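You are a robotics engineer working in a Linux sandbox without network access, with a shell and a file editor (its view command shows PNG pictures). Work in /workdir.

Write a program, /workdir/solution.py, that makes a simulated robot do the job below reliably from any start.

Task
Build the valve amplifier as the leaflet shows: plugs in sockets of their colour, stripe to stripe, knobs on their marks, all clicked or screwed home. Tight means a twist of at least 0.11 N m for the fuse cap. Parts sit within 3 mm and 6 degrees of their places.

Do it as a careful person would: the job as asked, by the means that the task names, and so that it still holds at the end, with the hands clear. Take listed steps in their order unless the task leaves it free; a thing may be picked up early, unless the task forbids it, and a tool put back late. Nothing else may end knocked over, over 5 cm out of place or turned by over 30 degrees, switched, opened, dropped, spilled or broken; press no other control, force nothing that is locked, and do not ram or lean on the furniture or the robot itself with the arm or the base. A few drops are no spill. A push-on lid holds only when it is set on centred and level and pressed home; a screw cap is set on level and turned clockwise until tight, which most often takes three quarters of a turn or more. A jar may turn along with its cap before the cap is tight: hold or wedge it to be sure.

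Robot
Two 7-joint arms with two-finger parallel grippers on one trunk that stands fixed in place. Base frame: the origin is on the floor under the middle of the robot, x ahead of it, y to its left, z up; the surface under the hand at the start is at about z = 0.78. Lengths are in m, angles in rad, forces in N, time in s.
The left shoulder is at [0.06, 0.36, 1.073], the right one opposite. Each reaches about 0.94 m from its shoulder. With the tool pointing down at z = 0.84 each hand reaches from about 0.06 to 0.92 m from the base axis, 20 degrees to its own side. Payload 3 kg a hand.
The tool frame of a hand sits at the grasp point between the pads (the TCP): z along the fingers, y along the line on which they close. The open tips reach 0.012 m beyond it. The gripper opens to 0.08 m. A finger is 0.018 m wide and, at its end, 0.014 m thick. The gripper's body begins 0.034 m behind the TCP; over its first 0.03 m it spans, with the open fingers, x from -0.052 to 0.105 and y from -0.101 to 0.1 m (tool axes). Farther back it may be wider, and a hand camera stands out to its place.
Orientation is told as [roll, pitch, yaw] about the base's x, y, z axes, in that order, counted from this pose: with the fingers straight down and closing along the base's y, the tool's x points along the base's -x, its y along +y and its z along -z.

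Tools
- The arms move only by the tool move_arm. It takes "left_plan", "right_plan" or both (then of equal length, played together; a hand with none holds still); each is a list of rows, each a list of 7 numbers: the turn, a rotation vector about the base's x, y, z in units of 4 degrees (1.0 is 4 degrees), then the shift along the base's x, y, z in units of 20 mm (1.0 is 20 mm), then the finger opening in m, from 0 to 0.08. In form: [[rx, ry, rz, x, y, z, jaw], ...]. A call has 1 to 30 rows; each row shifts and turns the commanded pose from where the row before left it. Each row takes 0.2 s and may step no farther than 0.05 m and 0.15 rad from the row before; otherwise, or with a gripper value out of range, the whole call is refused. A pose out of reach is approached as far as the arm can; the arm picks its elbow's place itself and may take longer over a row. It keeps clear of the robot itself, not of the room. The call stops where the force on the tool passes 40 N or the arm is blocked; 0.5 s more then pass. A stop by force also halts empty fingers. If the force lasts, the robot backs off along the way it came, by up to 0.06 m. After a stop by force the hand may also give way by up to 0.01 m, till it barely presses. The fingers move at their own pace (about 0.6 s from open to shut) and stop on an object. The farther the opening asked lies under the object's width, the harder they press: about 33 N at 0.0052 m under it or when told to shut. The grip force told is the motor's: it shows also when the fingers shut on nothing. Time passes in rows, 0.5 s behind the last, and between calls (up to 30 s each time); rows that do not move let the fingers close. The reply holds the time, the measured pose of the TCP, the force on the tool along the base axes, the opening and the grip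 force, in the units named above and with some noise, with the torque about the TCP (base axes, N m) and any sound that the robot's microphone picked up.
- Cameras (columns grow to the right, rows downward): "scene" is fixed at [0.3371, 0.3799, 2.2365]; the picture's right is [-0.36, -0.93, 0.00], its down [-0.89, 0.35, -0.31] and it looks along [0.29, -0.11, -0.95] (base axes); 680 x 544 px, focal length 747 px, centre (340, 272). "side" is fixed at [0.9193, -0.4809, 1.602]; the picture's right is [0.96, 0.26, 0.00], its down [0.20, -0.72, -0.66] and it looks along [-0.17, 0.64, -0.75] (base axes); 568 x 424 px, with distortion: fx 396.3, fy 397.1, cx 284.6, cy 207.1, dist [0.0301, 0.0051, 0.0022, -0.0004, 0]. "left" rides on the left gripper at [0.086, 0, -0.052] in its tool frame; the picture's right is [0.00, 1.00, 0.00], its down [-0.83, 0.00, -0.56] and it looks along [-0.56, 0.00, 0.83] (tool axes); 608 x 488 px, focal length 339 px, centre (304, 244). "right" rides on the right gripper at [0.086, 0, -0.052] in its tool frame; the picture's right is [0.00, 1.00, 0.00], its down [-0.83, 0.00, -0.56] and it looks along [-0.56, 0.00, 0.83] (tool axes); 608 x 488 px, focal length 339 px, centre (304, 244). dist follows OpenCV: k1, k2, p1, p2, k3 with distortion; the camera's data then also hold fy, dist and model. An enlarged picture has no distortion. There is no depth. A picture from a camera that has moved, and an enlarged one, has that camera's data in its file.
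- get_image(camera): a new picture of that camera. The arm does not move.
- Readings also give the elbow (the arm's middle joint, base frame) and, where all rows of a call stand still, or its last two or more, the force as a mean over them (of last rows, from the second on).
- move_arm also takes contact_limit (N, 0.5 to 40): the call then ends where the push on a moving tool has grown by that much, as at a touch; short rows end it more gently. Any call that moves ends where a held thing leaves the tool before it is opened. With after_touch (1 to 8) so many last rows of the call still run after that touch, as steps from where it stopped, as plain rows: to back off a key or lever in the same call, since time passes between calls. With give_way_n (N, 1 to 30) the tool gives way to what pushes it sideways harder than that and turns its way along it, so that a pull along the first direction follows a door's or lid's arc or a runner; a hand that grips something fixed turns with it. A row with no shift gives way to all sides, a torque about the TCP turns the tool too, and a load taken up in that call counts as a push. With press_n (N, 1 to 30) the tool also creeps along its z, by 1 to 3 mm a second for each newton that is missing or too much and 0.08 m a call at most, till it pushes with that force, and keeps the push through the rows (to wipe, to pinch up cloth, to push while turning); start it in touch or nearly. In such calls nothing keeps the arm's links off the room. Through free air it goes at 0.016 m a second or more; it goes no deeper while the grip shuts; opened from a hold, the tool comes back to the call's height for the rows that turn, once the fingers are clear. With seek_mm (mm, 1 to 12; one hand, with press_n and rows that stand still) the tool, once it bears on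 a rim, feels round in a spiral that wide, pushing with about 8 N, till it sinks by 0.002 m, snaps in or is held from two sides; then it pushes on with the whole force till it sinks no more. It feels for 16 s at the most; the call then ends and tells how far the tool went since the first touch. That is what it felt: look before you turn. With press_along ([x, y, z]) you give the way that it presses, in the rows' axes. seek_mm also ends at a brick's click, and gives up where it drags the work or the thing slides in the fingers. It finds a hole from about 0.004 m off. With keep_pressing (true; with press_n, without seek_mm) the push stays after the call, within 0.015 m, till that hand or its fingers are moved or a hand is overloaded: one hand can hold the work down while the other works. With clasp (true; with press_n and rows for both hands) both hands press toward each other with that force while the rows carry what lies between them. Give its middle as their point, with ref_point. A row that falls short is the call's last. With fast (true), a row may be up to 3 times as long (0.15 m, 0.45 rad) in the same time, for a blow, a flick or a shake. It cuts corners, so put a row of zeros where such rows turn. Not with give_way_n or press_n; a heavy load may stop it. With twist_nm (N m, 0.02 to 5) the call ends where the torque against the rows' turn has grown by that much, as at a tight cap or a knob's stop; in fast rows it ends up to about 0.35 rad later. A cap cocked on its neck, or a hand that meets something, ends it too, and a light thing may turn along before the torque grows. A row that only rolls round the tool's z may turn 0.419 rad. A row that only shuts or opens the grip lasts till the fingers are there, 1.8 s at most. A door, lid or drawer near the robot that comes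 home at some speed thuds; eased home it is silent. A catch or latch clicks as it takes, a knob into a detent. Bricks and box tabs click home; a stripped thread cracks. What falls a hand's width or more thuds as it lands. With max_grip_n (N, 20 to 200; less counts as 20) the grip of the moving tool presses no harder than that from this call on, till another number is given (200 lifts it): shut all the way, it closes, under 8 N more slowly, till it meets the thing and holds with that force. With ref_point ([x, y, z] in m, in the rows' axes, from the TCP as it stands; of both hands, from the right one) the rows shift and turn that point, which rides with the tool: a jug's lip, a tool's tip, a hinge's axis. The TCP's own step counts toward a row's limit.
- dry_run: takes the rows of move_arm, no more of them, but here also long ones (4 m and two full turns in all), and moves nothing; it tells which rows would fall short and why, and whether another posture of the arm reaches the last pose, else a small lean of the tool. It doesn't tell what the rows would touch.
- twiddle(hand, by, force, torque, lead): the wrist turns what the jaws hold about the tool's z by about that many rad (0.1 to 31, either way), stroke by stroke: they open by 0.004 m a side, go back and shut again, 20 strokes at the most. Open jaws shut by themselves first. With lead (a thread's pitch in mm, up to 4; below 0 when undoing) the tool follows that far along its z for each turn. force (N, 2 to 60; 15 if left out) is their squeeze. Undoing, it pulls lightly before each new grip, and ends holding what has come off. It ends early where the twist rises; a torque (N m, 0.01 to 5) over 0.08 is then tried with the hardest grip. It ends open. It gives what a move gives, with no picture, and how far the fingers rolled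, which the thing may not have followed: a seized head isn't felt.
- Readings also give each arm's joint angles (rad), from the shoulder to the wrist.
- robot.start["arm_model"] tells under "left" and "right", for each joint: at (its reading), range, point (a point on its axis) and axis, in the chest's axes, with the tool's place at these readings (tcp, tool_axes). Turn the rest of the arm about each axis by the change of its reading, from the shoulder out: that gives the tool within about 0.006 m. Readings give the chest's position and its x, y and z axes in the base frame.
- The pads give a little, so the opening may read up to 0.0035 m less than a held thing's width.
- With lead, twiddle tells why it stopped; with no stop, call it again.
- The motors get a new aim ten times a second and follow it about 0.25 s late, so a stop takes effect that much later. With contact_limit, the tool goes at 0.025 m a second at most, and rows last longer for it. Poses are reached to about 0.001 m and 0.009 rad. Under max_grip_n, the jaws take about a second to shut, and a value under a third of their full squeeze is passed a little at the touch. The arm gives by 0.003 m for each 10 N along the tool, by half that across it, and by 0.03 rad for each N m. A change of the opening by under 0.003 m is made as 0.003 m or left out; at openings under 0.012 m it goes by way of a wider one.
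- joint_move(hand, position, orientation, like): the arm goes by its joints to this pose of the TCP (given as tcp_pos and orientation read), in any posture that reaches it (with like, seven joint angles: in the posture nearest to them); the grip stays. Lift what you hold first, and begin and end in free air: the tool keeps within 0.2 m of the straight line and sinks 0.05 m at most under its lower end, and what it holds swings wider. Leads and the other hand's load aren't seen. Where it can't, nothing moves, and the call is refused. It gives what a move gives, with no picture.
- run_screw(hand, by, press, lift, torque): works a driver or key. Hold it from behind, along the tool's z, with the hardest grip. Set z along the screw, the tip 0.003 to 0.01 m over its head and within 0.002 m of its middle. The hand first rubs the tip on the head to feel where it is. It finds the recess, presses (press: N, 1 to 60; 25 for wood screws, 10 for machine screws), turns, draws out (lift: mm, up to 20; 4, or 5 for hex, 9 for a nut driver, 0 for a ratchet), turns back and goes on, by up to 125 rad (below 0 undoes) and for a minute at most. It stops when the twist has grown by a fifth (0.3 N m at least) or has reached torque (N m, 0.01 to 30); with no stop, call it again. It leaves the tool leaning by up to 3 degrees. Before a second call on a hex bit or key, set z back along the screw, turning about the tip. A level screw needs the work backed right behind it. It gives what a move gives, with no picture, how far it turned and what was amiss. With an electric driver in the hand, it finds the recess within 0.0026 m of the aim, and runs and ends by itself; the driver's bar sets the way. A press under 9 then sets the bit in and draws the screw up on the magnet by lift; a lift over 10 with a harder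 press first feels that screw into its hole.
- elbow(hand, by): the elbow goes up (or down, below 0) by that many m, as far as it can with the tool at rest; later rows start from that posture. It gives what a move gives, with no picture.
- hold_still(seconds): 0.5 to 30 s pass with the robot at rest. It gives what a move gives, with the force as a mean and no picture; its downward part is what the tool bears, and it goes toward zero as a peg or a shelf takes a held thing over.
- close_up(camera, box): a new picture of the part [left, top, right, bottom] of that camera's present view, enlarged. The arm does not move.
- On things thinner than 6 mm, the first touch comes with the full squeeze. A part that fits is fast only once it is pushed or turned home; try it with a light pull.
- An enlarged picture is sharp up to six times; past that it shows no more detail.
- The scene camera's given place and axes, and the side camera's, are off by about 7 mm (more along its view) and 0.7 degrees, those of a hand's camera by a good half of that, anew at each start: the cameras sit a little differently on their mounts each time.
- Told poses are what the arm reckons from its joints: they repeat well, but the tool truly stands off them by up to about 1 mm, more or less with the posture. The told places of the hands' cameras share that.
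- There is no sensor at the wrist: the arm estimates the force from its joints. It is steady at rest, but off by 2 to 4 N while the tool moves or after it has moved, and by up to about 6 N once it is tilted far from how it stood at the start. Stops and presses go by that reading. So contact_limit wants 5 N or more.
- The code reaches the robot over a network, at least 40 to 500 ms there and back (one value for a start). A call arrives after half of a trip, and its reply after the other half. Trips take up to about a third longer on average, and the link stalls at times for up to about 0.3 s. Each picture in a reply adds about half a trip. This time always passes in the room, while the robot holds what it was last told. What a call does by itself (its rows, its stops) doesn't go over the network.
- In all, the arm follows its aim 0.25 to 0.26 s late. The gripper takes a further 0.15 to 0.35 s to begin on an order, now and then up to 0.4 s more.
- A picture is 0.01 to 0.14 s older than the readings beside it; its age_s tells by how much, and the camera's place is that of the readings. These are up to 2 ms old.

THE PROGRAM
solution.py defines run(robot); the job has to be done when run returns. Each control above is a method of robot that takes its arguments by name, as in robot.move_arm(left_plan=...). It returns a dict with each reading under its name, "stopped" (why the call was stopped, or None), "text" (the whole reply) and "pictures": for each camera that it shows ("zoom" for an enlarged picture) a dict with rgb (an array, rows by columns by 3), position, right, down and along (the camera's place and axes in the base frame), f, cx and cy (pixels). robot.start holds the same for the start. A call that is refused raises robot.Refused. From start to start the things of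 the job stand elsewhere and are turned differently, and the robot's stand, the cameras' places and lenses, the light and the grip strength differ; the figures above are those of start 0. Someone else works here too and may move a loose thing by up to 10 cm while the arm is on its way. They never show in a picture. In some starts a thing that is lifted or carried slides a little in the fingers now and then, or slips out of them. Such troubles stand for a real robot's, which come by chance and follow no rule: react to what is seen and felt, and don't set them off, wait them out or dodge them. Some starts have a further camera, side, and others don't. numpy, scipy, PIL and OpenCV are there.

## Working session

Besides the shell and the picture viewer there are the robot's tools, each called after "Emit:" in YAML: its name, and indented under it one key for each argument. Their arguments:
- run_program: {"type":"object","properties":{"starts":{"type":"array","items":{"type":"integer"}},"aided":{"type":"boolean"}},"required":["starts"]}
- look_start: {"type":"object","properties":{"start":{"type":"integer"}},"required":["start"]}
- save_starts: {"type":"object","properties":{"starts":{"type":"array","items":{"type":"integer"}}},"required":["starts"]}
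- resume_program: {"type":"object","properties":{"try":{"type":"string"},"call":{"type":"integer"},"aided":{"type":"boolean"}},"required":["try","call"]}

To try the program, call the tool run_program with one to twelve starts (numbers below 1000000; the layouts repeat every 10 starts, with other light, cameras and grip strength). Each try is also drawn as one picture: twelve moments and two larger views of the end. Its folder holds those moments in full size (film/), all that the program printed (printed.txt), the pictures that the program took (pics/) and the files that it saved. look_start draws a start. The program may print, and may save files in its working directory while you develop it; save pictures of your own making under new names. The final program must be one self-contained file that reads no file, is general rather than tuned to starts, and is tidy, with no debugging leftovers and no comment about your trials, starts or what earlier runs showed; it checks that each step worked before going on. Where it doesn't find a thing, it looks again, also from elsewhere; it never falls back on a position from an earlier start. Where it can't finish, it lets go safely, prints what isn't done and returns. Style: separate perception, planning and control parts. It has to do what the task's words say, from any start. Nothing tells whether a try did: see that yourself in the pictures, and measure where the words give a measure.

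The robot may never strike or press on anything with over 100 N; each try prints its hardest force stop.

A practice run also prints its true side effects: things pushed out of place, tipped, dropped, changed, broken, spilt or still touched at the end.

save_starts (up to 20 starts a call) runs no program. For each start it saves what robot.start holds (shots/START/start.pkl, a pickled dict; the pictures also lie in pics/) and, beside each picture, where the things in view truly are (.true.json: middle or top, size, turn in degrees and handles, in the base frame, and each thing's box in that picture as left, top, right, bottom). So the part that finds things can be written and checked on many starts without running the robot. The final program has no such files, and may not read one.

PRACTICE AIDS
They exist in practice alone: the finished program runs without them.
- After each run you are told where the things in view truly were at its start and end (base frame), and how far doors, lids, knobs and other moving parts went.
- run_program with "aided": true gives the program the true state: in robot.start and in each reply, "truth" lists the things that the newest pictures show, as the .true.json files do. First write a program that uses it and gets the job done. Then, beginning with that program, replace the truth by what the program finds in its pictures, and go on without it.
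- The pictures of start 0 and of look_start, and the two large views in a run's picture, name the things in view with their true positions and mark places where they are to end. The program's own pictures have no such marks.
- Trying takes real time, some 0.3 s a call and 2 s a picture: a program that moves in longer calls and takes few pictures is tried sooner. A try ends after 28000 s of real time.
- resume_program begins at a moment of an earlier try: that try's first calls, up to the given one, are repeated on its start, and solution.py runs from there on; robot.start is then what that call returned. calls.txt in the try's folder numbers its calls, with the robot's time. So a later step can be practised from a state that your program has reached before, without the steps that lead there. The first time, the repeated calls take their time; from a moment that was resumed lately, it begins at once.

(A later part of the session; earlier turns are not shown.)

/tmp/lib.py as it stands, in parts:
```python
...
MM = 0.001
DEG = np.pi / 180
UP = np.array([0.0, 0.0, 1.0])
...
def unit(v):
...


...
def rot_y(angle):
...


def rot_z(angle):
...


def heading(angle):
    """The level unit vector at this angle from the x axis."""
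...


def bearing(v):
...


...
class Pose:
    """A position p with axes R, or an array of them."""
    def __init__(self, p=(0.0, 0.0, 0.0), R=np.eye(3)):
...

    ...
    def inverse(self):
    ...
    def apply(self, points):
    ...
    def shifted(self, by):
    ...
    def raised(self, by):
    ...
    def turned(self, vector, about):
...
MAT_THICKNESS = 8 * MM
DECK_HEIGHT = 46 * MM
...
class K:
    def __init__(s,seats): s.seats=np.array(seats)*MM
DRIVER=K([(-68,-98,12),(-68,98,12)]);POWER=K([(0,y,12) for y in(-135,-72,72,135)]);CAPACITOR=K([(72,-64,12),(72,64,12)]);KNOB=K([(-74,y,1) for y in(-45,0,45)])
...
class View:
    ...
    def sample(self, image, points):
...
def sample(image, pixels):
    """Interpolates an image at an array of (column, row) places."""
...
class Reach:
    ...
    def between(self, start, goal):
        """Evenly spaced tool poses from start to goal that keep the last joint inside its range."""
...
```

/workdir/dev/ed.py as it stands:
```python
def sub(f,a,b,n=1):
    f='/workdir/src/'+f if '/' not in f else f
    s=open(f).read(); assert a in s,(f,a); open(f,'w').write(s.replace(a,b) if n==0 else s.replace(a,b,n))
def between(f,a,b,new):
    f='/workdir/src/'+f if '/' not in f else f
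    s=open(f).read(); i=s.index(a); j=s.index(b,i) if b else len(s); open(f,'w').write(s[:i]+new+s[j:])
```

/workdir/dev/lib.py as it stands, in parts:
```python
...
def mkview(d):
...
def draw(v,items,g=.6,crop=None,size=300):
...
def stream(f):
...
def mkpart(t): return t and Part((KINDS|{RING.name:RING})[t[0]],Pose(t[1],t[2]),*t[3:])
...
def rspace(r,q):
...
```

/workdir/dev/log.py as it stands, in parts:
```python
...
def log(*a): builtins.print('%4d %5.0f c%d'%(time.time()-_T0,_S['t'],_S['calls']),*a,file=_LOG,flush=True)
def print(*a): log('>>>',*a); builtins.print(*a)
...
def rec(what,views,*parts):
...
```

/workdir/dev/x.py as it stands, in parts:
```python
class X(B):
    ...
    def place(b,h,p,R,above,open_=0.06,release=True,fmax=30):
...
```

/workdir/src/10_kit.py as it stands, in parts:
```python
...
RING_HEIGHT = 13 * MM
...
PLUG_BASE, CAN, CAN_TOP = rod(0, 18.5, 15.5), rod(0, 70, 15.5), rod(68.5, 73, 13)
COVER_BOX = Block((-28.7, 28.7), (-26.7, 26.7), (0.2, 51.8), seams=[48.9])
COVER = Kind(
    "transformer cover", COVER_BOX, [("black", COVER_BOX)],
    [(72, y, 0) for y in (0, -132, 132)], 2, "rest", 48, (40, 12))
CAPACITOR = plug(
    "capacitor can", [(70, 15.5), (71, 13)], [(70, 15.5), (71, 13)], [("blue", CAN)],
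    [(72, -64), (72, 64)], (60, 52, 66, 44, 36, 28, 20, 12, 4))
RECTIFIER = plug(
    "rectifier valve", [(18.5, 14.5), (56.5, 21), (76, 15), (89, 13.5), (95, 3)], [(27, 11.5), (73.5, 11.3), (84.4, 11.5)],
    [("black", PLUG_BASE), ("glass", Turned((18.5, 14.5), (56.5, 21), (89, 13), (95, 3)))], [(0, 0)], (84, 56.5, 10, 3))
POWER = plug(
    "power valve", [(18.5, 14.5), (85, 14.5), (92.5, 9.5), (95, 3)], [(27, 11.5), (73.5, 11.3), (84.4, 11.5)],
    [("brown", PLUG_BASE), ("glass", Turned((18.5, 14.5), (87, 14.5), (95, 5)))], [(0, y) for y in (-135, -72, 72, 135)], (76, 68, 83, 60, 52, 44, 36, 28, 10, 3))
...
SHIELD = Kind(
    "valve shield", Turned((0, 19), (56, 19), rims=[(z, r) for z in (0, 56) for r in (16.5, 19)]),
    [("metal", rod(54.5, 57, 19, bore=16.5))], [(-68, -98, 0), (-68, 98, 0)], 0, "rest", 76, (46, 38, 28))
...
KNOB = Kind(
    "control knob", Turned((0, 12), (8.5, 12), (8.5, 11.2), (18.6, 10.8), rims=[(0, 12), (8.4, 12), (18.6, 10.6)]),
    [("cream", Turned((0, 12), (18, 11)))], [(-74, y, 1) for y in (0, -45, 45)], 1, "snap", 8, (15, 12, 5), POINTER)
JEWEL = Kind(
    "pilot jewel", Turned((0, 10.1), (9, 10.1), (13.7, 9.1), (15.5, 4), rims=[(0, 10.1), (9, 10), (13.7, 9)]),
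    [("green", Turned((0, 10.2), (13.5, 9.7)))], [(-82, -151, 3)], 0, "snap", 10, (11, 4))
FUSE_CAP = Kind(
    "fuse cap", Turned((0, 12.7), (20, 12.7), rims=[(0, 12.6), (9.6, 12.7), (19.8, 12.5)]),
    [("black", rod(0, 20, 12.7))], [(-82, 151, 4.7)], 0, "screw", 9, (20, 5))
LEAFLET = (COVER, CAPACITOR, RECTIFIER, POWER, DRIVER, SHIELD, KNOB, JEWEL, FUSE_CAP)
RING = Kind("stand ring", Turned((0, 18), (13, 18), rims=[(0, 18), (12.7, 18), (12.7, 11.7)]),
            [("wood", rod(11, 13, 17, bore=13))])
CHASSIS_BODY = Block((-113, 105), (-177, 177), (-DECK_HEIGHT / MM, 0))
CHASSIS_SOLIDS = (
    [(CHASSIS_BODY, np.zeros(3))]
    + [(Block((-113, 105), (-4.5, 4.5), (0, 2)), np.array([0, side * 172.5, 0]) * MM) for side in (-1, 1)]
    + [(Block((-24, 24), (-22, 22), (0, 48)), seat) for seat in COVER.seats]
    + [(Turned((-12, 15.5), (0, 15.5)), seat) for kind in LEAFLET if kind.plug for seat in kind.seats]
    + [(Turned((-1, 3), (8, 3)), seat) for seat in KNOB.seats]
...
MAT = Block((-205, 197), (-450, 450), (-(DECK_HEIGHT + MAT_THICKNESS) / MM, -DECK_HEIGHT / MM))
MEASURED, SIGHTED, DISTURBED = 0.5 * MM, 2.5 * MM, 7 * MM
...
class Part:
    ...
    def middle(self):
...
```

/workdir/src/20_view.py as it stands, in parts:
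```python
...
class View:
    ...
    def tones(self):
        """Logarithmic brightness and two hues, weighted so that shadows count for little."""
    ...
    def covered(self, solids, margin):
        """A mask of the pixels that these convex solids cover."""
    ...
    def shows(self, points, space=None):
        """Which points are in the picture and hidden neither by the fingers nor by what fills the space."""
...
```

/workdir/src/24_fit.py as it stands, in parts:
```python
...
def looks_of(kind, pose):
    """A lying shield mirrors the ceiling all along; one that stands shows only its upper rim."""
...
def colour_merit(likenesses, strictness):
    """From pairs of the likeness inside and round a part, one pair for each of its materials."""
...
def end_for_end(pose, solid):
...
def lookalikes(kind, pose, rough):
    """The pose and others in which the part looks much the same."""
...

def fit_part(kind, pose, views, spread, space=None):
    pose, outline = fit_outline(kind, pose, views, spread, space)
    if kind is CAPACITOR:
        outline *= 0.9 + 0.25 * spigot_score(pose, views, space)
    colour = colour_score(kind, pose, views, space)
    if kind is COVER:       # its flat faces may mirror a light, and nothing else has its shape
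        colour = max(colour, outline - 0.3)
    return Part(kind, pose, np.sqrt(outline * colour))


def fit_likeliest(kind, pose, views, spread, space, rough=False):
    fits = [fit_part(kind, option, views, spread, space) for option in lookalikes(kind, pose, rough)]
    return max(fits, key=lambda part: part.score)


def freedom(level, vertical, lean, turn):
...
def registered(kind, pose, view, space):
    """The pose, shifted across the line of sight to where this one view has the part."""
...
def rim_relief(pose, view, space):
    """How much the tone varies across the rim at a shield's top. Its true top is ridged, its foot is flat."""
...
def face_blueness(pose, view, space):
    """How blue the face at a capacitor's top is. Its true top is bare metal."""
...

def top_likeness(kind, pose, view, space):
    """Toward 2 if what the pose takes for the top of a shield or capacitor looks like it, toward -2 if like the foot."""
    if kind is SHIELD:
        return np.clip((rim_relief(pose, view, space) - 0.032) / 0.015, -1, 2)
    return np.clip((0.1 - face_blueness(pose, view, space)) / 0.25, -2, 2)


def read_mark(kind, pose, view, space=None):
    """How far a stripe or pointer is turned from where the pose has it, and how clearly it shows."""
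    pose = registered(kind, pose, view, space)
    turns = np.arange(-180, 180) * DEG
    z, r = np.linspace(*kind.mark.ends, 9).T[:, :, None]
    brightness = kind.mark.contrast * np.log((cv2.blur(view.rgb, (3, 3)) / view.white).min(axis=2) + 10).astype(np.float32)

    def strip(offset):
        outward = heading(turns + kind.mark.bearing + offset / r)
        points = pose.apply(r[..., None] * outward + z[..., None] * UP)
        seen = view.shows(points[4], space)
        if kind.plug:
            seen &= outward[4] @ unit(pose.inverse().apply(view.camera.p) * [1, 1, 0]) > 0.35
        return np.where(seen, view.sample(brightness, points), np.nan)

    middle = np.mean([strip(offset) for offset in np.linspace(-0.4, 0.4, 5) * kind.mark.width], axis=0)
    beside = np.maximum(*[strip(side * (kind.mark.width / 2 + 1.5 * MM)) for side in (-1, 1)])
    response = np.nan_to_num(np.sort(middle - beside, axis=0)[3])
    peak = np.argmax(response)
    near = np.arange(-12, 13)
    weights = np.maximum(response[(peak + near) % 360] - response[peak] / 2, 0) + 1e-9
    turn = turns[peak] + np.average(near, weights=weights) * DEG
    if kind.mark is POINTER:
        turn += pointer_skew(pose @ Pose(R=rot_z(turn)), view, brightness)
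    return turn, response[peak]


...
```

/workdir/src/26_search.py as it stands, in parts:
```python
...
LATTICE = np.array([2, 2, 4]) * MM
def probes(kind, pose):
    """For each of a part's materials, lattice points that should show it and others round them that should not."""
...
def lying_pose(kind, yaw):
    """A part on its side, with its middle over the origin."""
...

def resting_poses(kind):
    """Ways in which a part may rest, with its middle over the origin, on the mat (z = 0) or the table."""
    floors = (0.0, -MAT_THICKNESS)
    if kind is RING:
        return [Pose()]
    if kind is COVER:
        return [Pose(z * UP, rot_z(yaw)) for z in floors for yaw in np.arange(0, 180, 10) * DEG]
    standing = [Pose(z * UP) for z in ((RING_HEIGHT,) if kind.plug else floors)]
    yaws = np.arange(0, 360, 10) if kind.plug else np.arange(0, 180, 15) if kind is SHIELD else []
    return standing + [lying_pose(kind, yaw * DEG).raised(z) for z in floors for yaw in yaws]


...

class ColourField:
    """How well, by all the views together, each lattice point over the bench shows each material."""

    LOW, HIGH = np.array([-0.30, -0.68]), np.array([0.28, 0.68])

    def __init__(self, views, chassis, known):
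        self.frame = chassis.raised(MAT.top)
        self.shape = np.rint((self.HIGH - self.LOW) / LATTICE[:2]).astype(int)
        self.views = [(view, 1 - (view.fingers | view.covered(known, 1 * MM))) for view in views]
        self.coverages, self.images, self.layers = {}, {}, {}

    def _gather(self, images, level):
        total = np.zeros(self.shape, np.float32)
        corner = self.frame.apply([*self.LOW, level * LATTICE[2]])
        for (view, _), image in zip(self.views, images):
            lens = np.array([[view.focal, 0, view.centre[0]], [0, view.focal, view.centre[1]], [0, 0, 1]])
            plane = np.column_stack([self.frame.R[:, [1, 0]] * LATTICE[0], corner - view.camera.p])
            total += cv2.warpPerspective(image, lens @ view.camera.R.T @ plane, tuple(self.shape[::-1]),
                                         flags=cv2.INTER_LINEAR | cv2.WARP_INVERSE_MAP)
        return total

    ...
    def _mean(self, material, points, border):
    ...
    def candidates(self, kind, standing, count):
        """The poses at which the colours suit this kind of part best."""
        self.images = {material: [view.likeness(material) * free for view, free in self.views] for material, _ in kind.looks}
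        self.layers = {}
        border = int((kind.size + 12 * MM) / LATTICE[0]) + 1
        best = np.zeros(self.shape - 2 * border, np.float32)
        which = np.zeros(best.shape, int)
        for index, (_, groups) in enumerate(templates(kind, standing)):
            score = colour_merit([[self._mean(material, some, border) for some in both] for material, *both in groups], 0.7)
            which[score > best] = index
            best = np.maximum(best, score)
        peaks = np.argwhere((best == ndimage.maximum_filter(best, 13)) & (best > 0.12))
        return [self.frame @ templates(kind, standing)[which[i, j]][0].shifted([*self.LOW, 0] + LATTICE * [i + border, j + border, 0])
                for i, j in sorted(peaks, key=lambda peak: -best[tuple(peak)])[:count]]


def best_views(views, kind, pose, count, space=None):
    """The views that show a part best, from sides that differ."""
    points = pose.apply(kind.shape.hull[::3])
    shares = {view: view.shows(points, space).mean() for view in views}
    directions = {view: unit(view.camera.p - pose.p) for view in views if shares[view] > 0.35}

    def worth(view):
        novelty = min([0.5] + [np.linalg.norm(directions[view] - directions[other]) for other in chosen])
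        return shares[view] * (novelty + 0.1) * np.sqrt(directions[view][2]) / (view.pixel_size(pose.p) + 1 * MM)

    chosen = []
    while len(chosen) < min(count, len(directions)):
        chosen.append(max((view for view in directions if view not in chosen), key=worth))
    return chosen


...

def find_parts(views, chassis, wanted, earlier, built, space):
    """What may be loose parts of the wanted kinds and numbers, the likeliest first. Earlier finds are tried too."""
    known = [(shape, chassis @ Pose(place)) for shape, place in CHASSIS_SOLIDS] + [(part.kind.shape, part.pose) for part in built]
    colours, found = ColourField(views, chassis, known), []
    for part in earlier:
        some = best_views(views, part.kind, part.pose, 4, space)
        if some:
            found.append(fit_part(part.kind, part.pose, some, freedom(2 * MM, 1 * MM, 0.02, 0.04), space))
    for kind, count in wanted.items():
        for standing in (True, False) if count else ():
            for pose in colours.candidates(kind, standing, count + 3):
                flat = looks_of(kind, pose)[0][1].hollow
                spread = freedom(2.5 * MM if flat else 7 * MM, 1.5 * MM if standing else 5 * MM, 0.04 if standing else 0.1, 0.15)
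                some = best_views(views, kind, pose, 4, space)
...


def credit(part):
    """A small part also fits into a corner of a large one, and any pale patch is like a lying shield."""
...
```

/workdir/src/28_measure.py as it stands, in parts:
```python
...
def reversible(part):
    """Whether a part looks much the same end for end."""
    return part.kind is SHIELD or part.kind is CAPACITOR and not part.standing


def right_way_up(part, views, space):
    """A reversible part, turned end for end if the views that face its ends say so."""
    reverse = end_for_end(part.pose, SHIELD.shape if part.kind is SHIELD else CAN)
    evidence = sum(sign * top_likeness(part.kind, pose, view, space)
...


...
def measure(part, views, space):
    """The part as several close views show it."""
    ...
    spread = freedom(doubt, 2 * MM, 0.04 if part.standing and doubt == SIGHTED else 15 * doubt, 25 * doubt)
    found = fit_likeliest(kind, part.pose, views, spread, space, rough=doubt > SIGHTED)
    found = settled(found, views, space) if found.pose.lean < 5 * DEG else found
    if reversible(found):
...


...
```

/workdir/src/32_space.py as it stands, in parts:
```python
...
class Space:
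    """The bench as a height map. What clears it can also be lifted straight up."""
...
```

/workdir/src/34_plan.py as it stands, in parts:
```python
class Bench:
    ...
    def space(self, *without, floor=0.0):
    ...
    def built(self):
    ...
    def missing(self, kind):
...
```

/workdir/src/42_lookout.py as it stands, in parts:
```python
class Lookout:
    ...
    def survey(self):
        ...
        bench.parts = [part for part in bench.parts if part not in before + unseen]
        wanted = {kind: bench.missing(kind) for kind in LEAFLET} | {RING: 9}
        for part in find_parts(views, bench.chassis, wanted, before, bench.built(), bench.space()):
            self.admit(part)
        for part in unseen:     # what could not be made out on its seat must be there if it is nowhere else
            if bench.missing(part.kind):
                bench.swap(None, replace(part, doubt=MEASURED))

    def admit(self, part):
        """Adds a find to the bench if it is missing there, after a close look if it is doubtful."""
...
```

View /tmp/m.png

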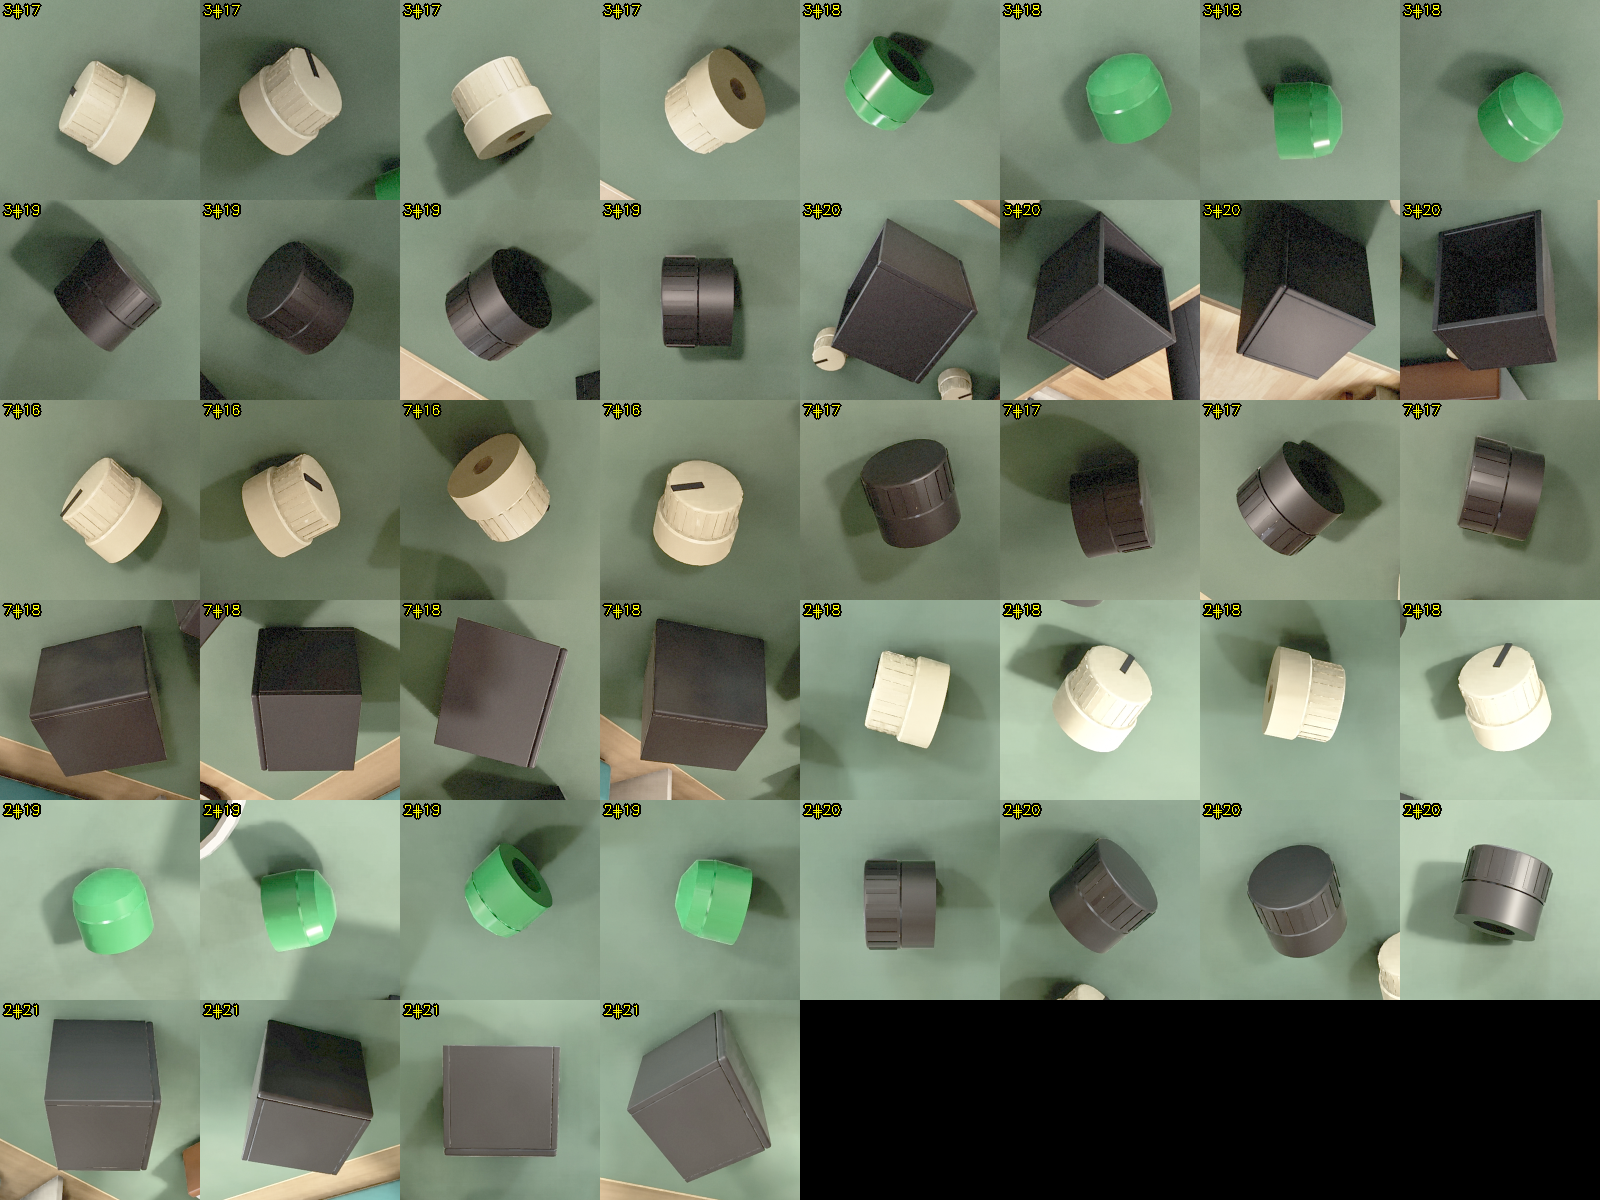

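```bash
cd /workdir/dev && cat > tum.py <<'EOF'
from lib import *
BORE={KNOB:3.3*MM,JEWEL:6*MM,FUSE_CAP:6.5*MM}
def hollow(kind,pose,view,space):
    pose=registered(kind,pose,view,space)
    out=heading(np.arange(48)*7.5*DEG)
    if kind is COVER: edge=out/np.max(abs(out[:,:2])/(COVER_BOX.high[:2]-3*MM),axis=1)[:,None]
    else: edge=out*BORE[kind]
    img=cv2.blur(view.tones[...,0],(3,3))
    ins,outs=[view.sample(img,pose.apply(edge+d*MM*out+kind.shape.top*UP)) for d in(-1.6,1.6)]
    seen=view.shows(pose.apply(edge+kind.shape.top*UP),space)
    d=(outs-ins)[seen]
    return (np.median(d),np.median(abs(d))) if len(d)>10 else (9,9)
def tumbles(kind,pose):
    m=pose.apply(kind.middle)
    if kind is COVER: Rs=[pose.R@a@rot_z(t*DEG) for a in(np.eye(3),rot_y(np.pi),*(rot_z(k*np.pi/2)@rot_y(np.pi/2) for k in range(4))) for t in(0,90)]
    else: Rs=[np.eye(3),rot_y(np.pi)]+[rot_z(y*DEG)@rot_y(np.pi/2) for y in range(0,360,45)]
    return [Pose(m-R@kind.middle,R) for R in Rs]
for pat in sys.argv[1:]:
 for f in sorted(glob.glob(f'/workdir/runs/{pat}/rec.pkl')):
  for r in stream(f):
    if r['what']!='examine' or not r['views']: continue
    q=mkpart(r['parts'][0]); k=q.kind
    if k not in(KNOB,JEWEL,FUSE_CAP,COVER) or ('021' in f)==bool(r['parts'][1]): continue
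    vs=[mkview(d) for d in r['views']][:int(os.environ.get('N',4))]; sp=rspace(r,q); t=time.time()
    q0=fit_likeliest(k,q.pose,vs,freedom(7*MM,2*MM,.04,.17),sp,rough=True)
    fs=sorted([fit_part(k,p,vs,freedom(2*MM,2*MM,.03,.03 if k is COVER else .25),sp) for p in tumbles(k,q0.pose)],key=lambda p:-p.score)
    print(f[-19:-8],r['n'],k.name[:8],'%.2f'%q0.score,' '.join('%.2f(%d,%d)'%(p.score,p.pose.lean/DEG,bearing(p.pose.axis)/DEG*(20*DEG<p.pose.lean<160*DEG)) for p in fs[:4]),end=' | ')
    b=fs[0].pose
    for nm,p in(('top',b),('foot',end_for_end(b,k.shape))):
        print(nm,*['%.2f/%.2f'%hollow(k,p,v,sp) for v in vs if unit(v.camera.p-fs[0].middle)@p.axis>.4],end=' ')
    print('%.0fs'%(time.time()-t))
EOF
python tum.py '021*' 020_start23 | cut -c1-200
```

```text
/021_start2 18 control  0.46 0.76(92,-90) 0.60(87,88) 0.46(0,0) 0.44(178,0) | top 0.01/0.03 0.02/0.04 foot 2s
/021_start2 19 pilot je 0.51 0.76(90,-90) 0.57(88,90) 0.54(179,0) 0.53(90,-1) | top 0.01/0.07 foot 1s
/021_start2 20 fuse cap 0.40 0.64(89,-90) 0.63(90,89) 0.48(90,-84) 0.39(3,0) | top 0.00/0.04 foot 1s
/021_start2 21 transfor 0.56 0.71(90,134) 0.69(89,-45) 0.64(89,-135) 0.61(90,44) | top 0.00/0.02 foot 2s
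/021_start3 17 control  0.38 0.80(92,-91) 0.59(89,88) 0.43(91,-175) 0.42(178,0) | top 0.01/0.05 foot 0.67/0.67 1s
/021_start3 18 pilot je 0.46 0.75(88,-99) 0.57(90,82) 0.49(179,0) 0.48(1,0) | top -0.03/0.05 0.05/0.14 foot 1s
/021_start3 19 fuse cap 0.41 0.72(89,-90) 0.70(90,89) 0.42(90,178) 0.42(89,0) | top -0.01/0.04 foot 0.02/0.03 1s
/021_start3 20 transfor 0.51 0.62(89,89) 0.61(90,-89) 0.58(89,0) 0.56(90,179) | top foot 0.86/0.86 0.57/0.57 2s
/021_start7 16 control  0.43 0.79(92,-132) 0.62(89,46) 0.47(178,0) 0.43(90,126) | top 0.02/0.07 foot 0.45/0.45 1s
/021_start7 17 fuse cap 0.42 0.69(89,-90) 0.67(90,89) 0.42(89,2) 0.42(3,0) | top -0.01/0.02 foot 1s
/021_start7 18 transfor 0.69 0.76(89,-134) 0.73(90,45) 0.69(0,0) 0.66(179,0) | top -0.04/0.08 -0.01/0.05 foot 2s
020_start23 5 transfor 0.73 0.73(0,0) 0.70(179,0) 0.61(89,95) 0.60(90,-84) | top 0.01/0.03 0.00/0.03 foot 1s
020_start23 10 transfor 0.75 0.75(0,0) 0.70(179,0) 0.64(90,154) 0.63(89,-25) | top -0.01/0.03 -0.02/0.03 foot 1s
020_start23 14 transfor 0.77 0.77(0,0) 0.71(179,0) 0.64(0,0) 0.63(90,-110) | top -0.02/0.04 0.02/0.04 foot 1s
020_start23 17 transfor 0.58 0.58(0,0) 0.54(179,0) 0.51(89,90) 0.50(90,-89) | top 0.02/0.02 -0.02/0.03 foot 1s
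020_start23 99 control  0.78 0.78(0,0) 0.61(177,0) 0.58(90,-162) 0.57(89,34) | top 0.01/0.01 0.03/0.03 foot 1s
020_start23 100 control  0.71 0.71(0,0) 0.53(177,0) 0.48(90,176) 0.48(91,44) | top 0.02/0.03 0.06/0.06 foot 1s
020_start23 101 control  0.77 0.77(0,0) 0.59(178,0) 0.53(89,79) 0.51(90,-97) | top 0.03/0.03 0.03/0.03 foot 1s
020_start23 104 control  0.76 0.76(0,0) 0.56(177,0) 0.49(88,-179) 0.49(89,-44) | top 0.05/0.06 0.05/0.05 foot 1s
020_start23 111 control  0.67 0.67(0,0) 0.52(179,0) 0.49(91,0) 0.48(88,137) | top 0.00/0.01 0.01/0.02 foot 1s
020_start23 115 control  0.77 0.77(0,0) 0.61(178,0) 0.56(89,167) 0.53(90,152) | top 0.02/0.03 0.01/0.02 foot 1s
020_start23 121 control  0.70 0.70(0,0) 0.53(178,0) 0.51(90,8) 0.50(89,22) | top 0.01/0.02 -0.01/0.01 foot 1s
020_start23 125 pilot je 0.80 0.80(0,0) 0.61(178,0) 0.52(90,-168) 0.51(91,3) | top -0.03/0.12 0.02/0.07 foot 0s
020_start23 129 fuse cap 0.73 0.73(0,0) 0.73(179,0) 0.49(90,-53) 0.46(91,-86) | top -0.02/0.03 -0.00/0.02 foot 1s
020_start23 132 fuse cap 0.55 0.56(0,0) 0.55(178,0) 0.37(90,96) 0.37(89,-80) | top -0.01/0.04 -0.07/0.09 foot 1s
```

```bash
cd /workdir/dev && cat > /tmp/e.py <<'EOF'
import sys; sys.path.insert(0,'/workdir/dev')
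from ed import *
between('26_search.py','def resting_poses(kind):','class ColourField','''def resting_poses(kind, on_deck):
    """Ways in which a part may rest on the deck, or else on the mat (z = 0) or table, with its middle over the origin."""
    floors = (DECK_HEIGHT,) if on_deck else (0.0, -MAT_THICKNESS)
    if kind is RING:
        return [Pose()]
    if kind is COVER:
        return [Pose(z * UP, rot_z(yaw)) for z in floors for yaw in np.arange(0, 180, 10) * DEG]
    standing = [Pose(z * UP) for z in ((floors[0] + RING_HEIGHT,) if kind.plug else floors)]
    yaws = np.arange(0, 360, 10) if kind.plug else np.arange(0, 180, 15) if kind is SHIELD else []
    return standing + [lying_pose(kind, yaw * DEG).raised(z) for z in floors for yaw in yaws]


@cache
def templates(kind, standing, on_deck):
    poses = [pose for pose in resting_poses(kind, on_deck) if Part(kind, pose).standing == standing]
    return [(pose, list(probes(kind, pose))) for pose in poses]


''')
between('26_search.py','    LOW, HIGH = np.array([-0.30, -0.68])','    def _gather','''    def __init__(self, views, chassis, parts, on_deck):
        self.frame, self.on_deck = chassis.raised(MAT.top), on_deck
        self.low, high = np.array([(-0.19, -0.25), (0.18, 0.25)] if on_deck else [(-0.30, -0.68), (0.28, 0.68)])
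        self.shape = np.rint((high - self.low) / LATTICE[:2]).astype(int)
        known = [(shape, chassis @ Pose(place)) for shape, place in CHASSIS_SOLIDS if not on_deck or shape is not CHASSIS_BODY]
        known += [(part.kind.shape, part.pose) for part in parts]
        self.views = [(view, 1 - (view.fingers | view.covered(known, 1 * MM))) for view in views]
        self.coverages, self.images, self.layers = {}, {}, {}

''')
sub('26_search.py','*self.LOW','*self.low',0)
between('26_search.py','        for index, (_, groups) in enumerate(templates','def best_views','''        options = templates(kind, standing, self.on_deck)
        for index, (_, groups) in enumerate(options):
            score = colour_merit([[self._mean(material, some, border) for some in both] for material, *both in groups], 0.7)
            which[score > best] = index
            best = np.maximum(best, score)
        peaks = np.argwhere((best == ndimage.maximum_filter(best, 13)) & (best > 0.12))
        return [self.frame @ options[which[i, j]][0].shifted([*self.low, 0] + LATTICE * [i + border, j + border, 0])
                for i, j in sorted(peaks, key=lambda peak: -best[tuple(peak)])[:count]]


''')
between('26_search.py','def find_parts','def credit','''def find_parts(views, chassis, wanted, earlier, known, space, on_deck):
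    """What may be parts of the wanted kinds and numbers besides those known, the likeliest first."""
    colours, found = ColourField(views, chassis, known, on_deck), []
    for part in earlier:
        some = best_views(views, part.kind, part.pose, 4, space)
        if some:
            found.append(fit_part(part.kind, part.pose, some, freedom(2 * MM, 1 * MM, 0.02, 0.04), space))
    for kind, count in wanted.items():
        for standing in (True, False) if count else ():
            for pose in colours.candidates(kind, standing, count + 3):
                flat = looks_of(kind, pose)[0][1].hollow
                spread = freedom(2.5 * MM if flat else 7 * MM, 1.5 * MM if standing else 5 * MM, 0.04 if standing else 0.1, 0.15)
                some = best_views(views, kind, pose, 4, space)
                if len(some) >= 2:
                    found.append(fit_likeliest(kind, pose, some, spread, space, rough=True))
    return sorted(found, key=credit, reverse=True)


''')
EOF
python /tmp/e.py; cat > t_deck.py <<'EOF'
from lib import *
ims=[]
for run,names in(('021_start3',(SHIELD,RECTIFIER,CAPACITOR)),('021_start7',(POWER,DRIVER)),('021_start2',(SHIELD,RECTIFIER,DRIVER)),('020_start24',(CAPACITOR,))):
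    R=list(stream(f'/workdir/runs/{run}/rec.pkl')); r=[r for r in R if r['what']=='survey'][-1]
    T={}
    for x in R:
        if x['n']>=r['n']-1:
            for t in x['truth'] or []:
                if t['centre'][2]>.84 and t['name'] in [k.name for k in names]: T[t['name']]=t
    vs=[mkview(d) for d in r['views']]; ch=Pose(*r['chassis']); known=[q for q in map(mkpart,r['bench']) if q.seat is not None]; t=time.time()
    sp=Space(ch,known)
    for k in names:
        f=find_parts(vs,ch,{k:1},[],known,sp,True)
        print(run,k.name,T.get(k.name,{}).get('centre'),T.get(k.name,{}).get('tilt'),' | '.join('%.2f %s %d'%(q.score,q.middle.round(3),q.pose.lean/DEG) for q in f[:3]),'%.0fs'%(time.time()-t))
        c=np.array(T[k.name]['centre']) if k.name in T else f[0].middle
        for v in best_views(vs,k,Pose(c),2): ims.append(draw(v,[(k,q.pose) for q in f[:1]],crop=(c,.09),size=260))
ims+=[0*ims[0]]*(-len(ims)%6); cv2.imwrite('/tmp/m.png',np.vstack([np.hstack(ims[i:i+6]) for i in range(0,len(ims),6)]))
EOF
python t_deck.py
```

```text
021_start3 valve shield [0.74, -0.063, 0.853] 90 0.49 [ 0.74  -0.063  0.855] 89 | 0.22 [ 0.633 -0.078  0.848] 91 | 0.14 [0.63  0.179 0.848] 89 1s
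021_start3 rectifier valve [0.676, 0.194, 0.855] 83 0.49 [0.676 0.195 0.855] 81 | 0.26 [0.765 0.008 0.848] 86 | 0.25 [0.721 0.063 0.891] 2 3s
021_start3 capacitor can [0.685, 0.019, 0.849] 90 0.60 [0.685 0.019 0.847] 89 | 0.18 [0.673 0.008 0.877] 0 | 0.15 [0.695 0.043 0.876] 3 4s
021_start7 power valve [0.777, 0.081, 0.849] 91 0.44 [0.779 0.082 0.849] 89 | 0.27 [0.718 0.102 0.846] 89 | 0.25 [0.747 0.116 0.845] 91 2s
021_start7 driver valve [0.783, -0.061, 0.849] 92 0.48 [ 0.785 -0.061  0.85 ] 91 | 0.24 [ 0.755 -0.05   0.849] 95 | 0.16 [ 0.769 -0.063  0.871] 3 3s
021_start2 valve shield [0.694, 0.179, 0.862] 0 0.08 [0.639 0.228 0.859] 100 | 0.07 [0.753 0.107 0.857] 94 | 0.07 [0.637 0.283 0.849] 91 1s
021_start2 rectifier valve [0.7, 0.058, 0.853] 84 0.23 [0.748 0.038 0.847] 85 | 0.22 [0.796 0.033 0.889] 1 | 0.22 [0.774 0.059 0.851] 89 2s
021_start2 driver valve [0.662, 0.126, 0.849] 92 0.43 [0.662 0.127 0.847] 89 | 0.25 [0.636 0.138 0.852] 91 | 0.25 [0.637 0.108 0.846] 91 3s
020_start24 capacitor can [0.806, 0.054, 0.876] 0 0.56 [0.766 0.063 0.85 ] 90 | 0.18 [0.768 0.037 0.878] 3 | 0.18 [0.759 0.067 0.879] 0 1s/workdir/src/26_search.py:77: RuntimeWarning: invalid value encountered in divide
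  return total / len(points)
```

View /tmp/m.png

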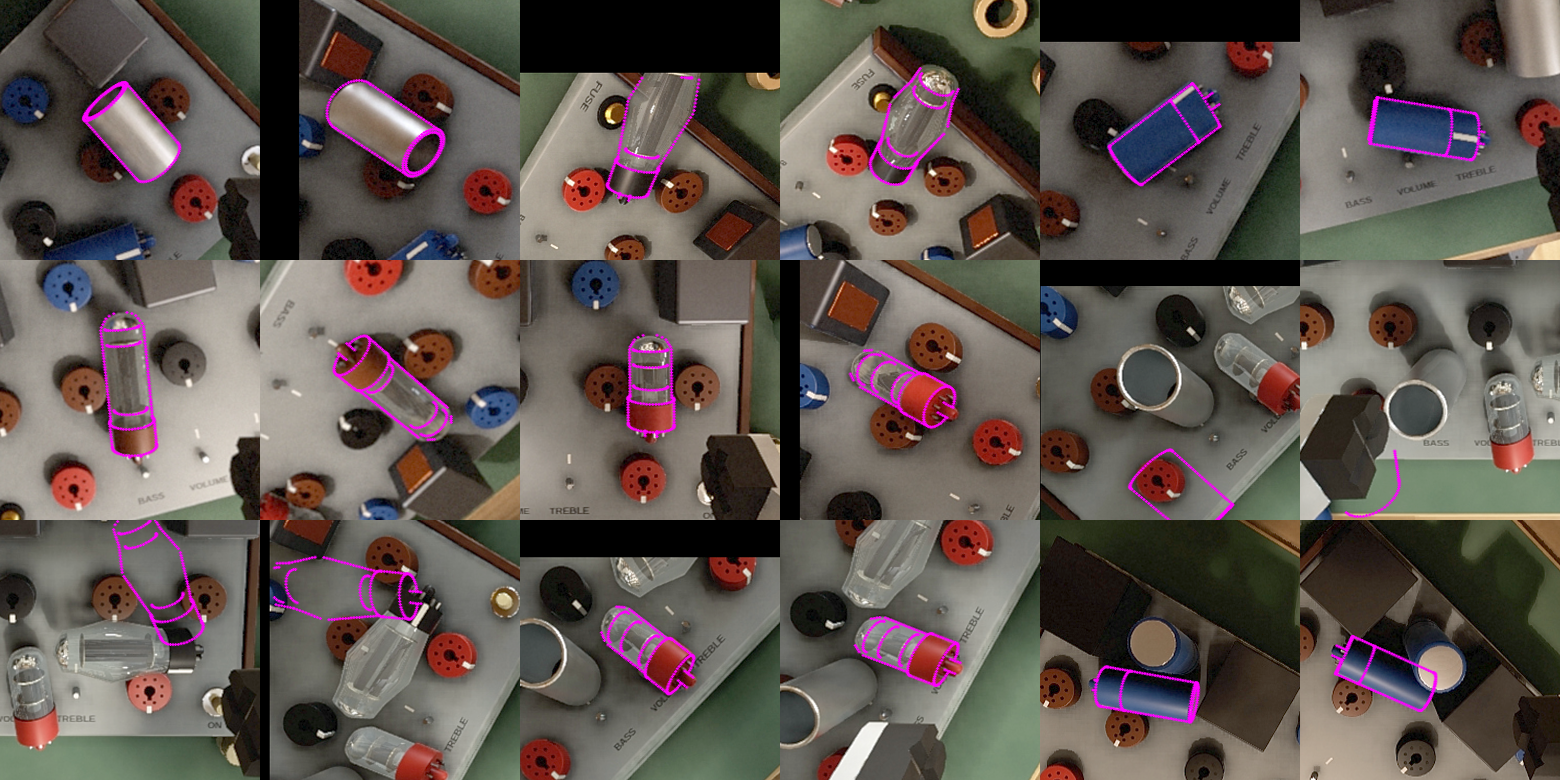

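```bash
cd /workdir/dev && cat > /tmp/e.py <<'EOF'
import sys; sys.path.insert(0,'/workdir/dev')
from ed import *
sub('26_search.py','''    """Ways in which a part may rest on the deck, or else on the mat (z = 0) or table, with its middle over the origin."""
    floors = (DECK_HEIGHT,) if on_deck else (0.0, -MAT_THICKNESS)''','''    """Ways in which a part may rest with its middle over the origin, which is on the deck or else on the mat."""
    floors = (0.0,) if on_deck else (0.0, -MAT_THICKNESS)''')
sub('26_search.py','(floors[0] + RING_HEIGHT,)','(RING_HEIGHT,)')
sub('26_search.py','chassis.raised(MAT.top), on_deck','chassis.raised(0 if on_deck else MAT.top), on_deck')
sub('26_search.py','''                if len(some) >= 2:
                    found.append(fit_likeliest(kind, pose, some, spread, space, rough=True))
''','''                options = lookalikes(kind, pose, rough=True)
                if on_deck and not standing and kind in (RECTIFIER, POWER, DRIVER):     # the deck has the colour of glass
                    options = [pose.turned(turn * DEG * UP, pose.apply(9 * MM * UP)) for turn in range(0, 360, 20)]
                if len(some) >= 2:
                    found.append(fit_likeliest(kind, options, some, spread, space))
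''')
sub('24_fit.py','''def fit_likeliest(kind, pose, views, spread, space, rough=False):
    fits = [fit_part(kind, option, views, spread, space) for option in lookalikes(kind, pose, rough)]
    return max(fits, key=lambda part: part.score)
''','''def fit_likeliest(kind, poses, views, spread, space):
    return max((fit_part(kind, pose, views, spread, space) for pose in poses), key=lambda part: part.score)
''')
sub('24_fit.py','''def fit_part(kind''','''def tumbles(kind, pose):
    """The ways in which a part about as high as it is wide may rest with its middle at the same place."""
    if kind is COVER:
        faces = [np.eye(3), rot_y(np.pi), *rot_z(np.arange(4) * np.pi / 2) @ rot_y(np.pi / 2)]
        axes = [pose.R @ face @ rot_z(turn) for face in faces for turn in (0, np.pi / 2)]
    else:
        axes = [np.eye(3), rot_y(np.pi), *rot_z(np.arange(8) * np.pi / 4) @ rot_y(np.pi / 2)]
    return [Pose(pose.apply(kind.middle), R) @ Pose(-kind.middle) for R in axes]


def fit_part(kind''')
between('24_fit.py','def top_likeness','def read_mark','''def face_depth(pose, view, space):
    """How much darker it is just inside the rim at a cover's top than on that rim. Its true top is closed."""
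    pose, outward = registered(COVER, pose, view, space), heading(np.arange(48) * 7.5 * DEG)
    rim = outward / np.max(abs(outward[:, :2]) / (COVER_BOX.high[:2] - 3 * MM), axis=1)[:, None] + COVER_BOX.top * UP
    inside, on = (view.sample(view.tones[..., 0], pose.apply(rim + side * 1.6 * MM * outward)) for side in (-1, 1))
    return np.median([0, *abs(on - inside)[view.shows(pose.apply(rim), space)]])


def ribbing(pose, view, space):
    """How much more ribbed the upper half of a fuse cap looks than the lower one. Its true ribs are at the top."""
    pose = registered(FUSE_CAP, pose, view, space)
    outward = heading(bearing(pose.inverse().apply(view.camera.p)) + np.arange(-55, 56) * DEG)
    roughness = []
    for middle in (15, 5):
        points = pose.apply(12.5 * MM * outward + np.linspace(middle - 3, middle + 3, 25)[:, None, None] * MM * UP)
        tones = view.sample(view.tones[..., 0], points).mean(axis=0)
        ripples = abs(tones - ndimage.median_filter(tones, 13))[view.shows(points[12], space)]
        roughness.append(np.sum(ripples) / (len(ripples) + 1) + 0.002)
    return np.log(roughness[0] / roughness[1])


def top_likeness(kind, pose, view, space):
    """Toward 2 if what the pose takes for a part's top looks like it, toward -2 if it looks like the foot."""
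    if kind is SHIELD:
        return np.clip((rim_relief(pose, view, space) - 0.032) / 0.015, -1, 2)
    if kind is COVER:
        return np.clip((0.17 - face_depth(pose, view, space)) / 0.15, -2, 1)
    if kind is FUSE_CAP:
        return np.clip(1.5 * ribbing(pose, view, space), -2, 2)
    return np.clip((0.1 - face_blueness(pose, view, space)) / 0.25, -2, 2)


''')
sub('28_measure.py','part.kind is SHIELD or part.kind is CAPACITOR and','part.kind in (COVER, SHIELD, FUSE_CAP) or part.kind is CAPACITOR and')
sub('28_measure.py','SHIELD.shape if part.kind is SHIELD else CAN','CAN if part.kind is CAPACITOR else part.kind.shape')
sub('28_measure.py','''    found = fit_likeliest(kind, part.pose, views, spread, space, rough=doubt > SIGHTED)
''','''    found = fit_likeliest(kind, lookalikes(kind, part.pose, doubt > SIGHTED), views, spread, space)
    if kind in (COVER, KNOB, JEWEL, FUSE_CAP):
        spread = freedom(2 * MM, 2 * MM, *((0.03, 0.03) if kind is COVER else (0.05, 0.25)))
        tumbled = fit_likeliest(kind, tumbles(kind, found.pose), views, spread, space)
        found = tumbled if tumbled.score > 1.06 * found.score else found
''')
between('42_lookout.py','        wanted = {kind: bench.missing','        for part in unseen','''        wanted = {kind: bench.missing(kind) for kind in LEAFLET} | {RING: 9}
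        for part in find_parts(views, bench.chassis, wanted, before, bench.built(), bench.space(), on_deck=False):
            self.admit(part)
        wanted = {kind: bench.missing(kind) for kind in LEAFLET}
        for part in find_parts(views, bench.chassis, wanted, [], bench.parts, bench.space(), on_deck=True):
            self.admit(part)
''')
EOF
python /tmp/e.py; python t_deck.py 2>&1 | grep start2; cat > t_tum.py <<'EOF'
from lib import *
for pat in sys.argv[1:]:
 for f in sorted(glob.glob(f'/workdir/runs/{pat}/rec.pkl')):
  o=[]
  for r in stream(f):
    if r['what']!='examine' or not r['views']: continue
    q=mkpart(r['parts'][0]); k=q.kind; tum=not r['parts'][1]
    if k not in(KNOB,JEWEL,FUSE_CAP,COVER) : continue
    vs=[mkview(d) for d in r['views']]; sp=rspace(r,q)
    if tum and k is COVER: q=replace(q,doubt=DISTURBED)
    for n in ((2,4) if tum else (4,)):
        p=measure(q,vs[:n],sp)
        ev=[(sg*top_likeness(k,ps,v,sp)) for sg,ps in((1,p.pose),(-1,end_for_end(p.pose,k.shape))) for v in vs[:n] if unit(v.camera.p-p.middle)@ps.axis>.45] if reversible(p) else []
        if tum or not p.standing or min(ev+[1])<.6: o.append('#%d %s%s %.2f(%d,%d) %s'%(r['n'],'T'*tum,k.name[:4],p.score,p.pose.lean/DEG,bearing(p.pose.axis)/DEG,np.round(ev,1)))
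  print(f[-19:-8],*o,sep='; ')
EOF
python t_tum.py '021*' '020*' '01[89]*'
```

```text
021_start2 valve shield [0.694, 0.179, 0.862] 0 0.21 [0.694 0.179 0.862] 1 | 0.16 [0.631 0.217 0.85 ] 90 | 0.14 [0.705 0.259 0.848] 87 1s
021_start2 rectifier valve [0.7, 0.058, 0.853] 84 0.42 [0.7   0.059 0.853] 83 | 0.24 [0.788 0.014 0.846] 97 | 0.23 [0.77  0.042 0.843] 91 10s
021_start2 driver valve [0.662, 0.126, 0.849] 92 0.43 [0.662 0.127 0.847] 89 | 0.43 [0.662 0.127 0.847] 89 | 0.43 [0.662 0.127 0.847] 89 16s
020_start24 capacitor can [0.806, 0.054, 0.876] 0 0.55 [0.765 0.063 0.85 ] 90 | 0.18 [0.768 0.037 0.878] 2 | 0.17 [0.76  0.067 0.879] 0 1s
/021_start2; #18 Tcont 0.75(92,-90) []; #18 Tcont 0.76(92,-90) []; #19 Tpilo 0.77(90,-90) []; #19 Tpilo 0.76(90,-90) []; #20 Tfuse 0.71(89,-90) []; #20 Tfuse 0.64(89,-90) [2.]; #21 Ttran 0.61(86,133) [0.9]; #21 Ttran 0.71(90,134) [1.]
/021_start3; #17 Tcont 0.81(92,-91) []; #17 Tcont 0.81(92,-91) []; #18 Tpilo 0.69(87,-99) []; #18 Tpilo 0.75(88,-99) []; #19 Tfuse 0.72(89,-90) [0.8]; #19 Tfuse 0.72(89,-90) [0.8 1.8]; #20 Ttran 0.68(88,90) [0.9]; #20 Ttran 0.62(89,89) [2. 2.]
/021_start7; #16 Tcont 0.82(92,-132) []; #16 Tcont 0.79(92,-132) []; #17 Tfuse 0.71(89,-90) [2.]; #17 Tfuse 0.69(89,-90) [2.]; #18 Ttran 0.74(90,-134) [0.7]; #18 Ttran 0.76(89,-134) [0.6 0.8]
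020_start23
020_start24
020_start27; #20 tran 0.23(90,87) [0.9]
/018_start1
/018_start9
019_start20
019_start21
019_start22
019_start23
019_start24
019_start25
019_start26; #2 tran 0.10(3,-85) [0.6 0.8]
019_start27
019_start28
019_start29; #8 tran 0.04(89,133) [1.]
```

```bash
cd /workdir/dev && grep -E 'survey|search|examine.*driver|>>>' ../runs/020_start24/log.txt | sed -E 's/ +/ /g' | cut -c1-150; python - <<'EOF'
from lib import *
ims=[]; c=np.array([.558,.513,.795])
for r in stream('/workdir/runs/020_start24/rec.pkl'):
    if r['what']=='survey':
        vs=[mkview(d) for d in r['views']]; ch=Pose(*r['chassis'])
        print([(round(q.score,2),q.middle.round(3)) for q in map(mkpart,r['parts']) if q.kind is DRIVER])
        ims+=[draw(v,[(DRIVER,q.pose) for q in map(mkpart,r['parts']) if q.kind is DRIVER],crop=(c,.09),size=260) for v in best_views(vs,DRIVER,Pose(c),3)]
ims+=[0*ims[0]]*(-len(ims)%6); cv2.imwrite('/tmp/m.png',np.vstack([np.hstack(ims[i:i+6]) for i in range(0,len(ims),6)]))
EOF
```

```text
 134 100 c67 search #1 16 59 28s
 134 100 c67 surveyed: missing ['driver valve'] rings 9
 350 332 c170 >>> Setback: the left arm was stopped on its way.
 396 387 c207 search #19 16 69 11s
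 406 404 c211 surveyed: missing ['capacitor can', 'driver valve'] rings 9
 475 492 c261 >>> Setback: a capacitor can has not been found.
 519 544 c296 search #29 16 63 12s
 519 544 c296 surveyed: missing ['capacitor can'] rings 9
 519 544 c296 >>> Setback: a capacitor can has not been found.
[(np.float64(0.53), array([0.786, 0.403, 0.803]))]
[(np.float64(0.52), array([0.786, 0.403, 0.804])), (np.float64(0.51), array([0.786, 0.403, 0.804])), (np.float64(0.16), array([0.779, 0.415, 0.827]))]
[(np.float64(0.6), array([0.786, 0.402, 0.803])), (np.float64(0.6), array([0.786, 0.403, 0.803])), (np.float64(0.49), array([0.558, 0.513, 0.795]))]
```

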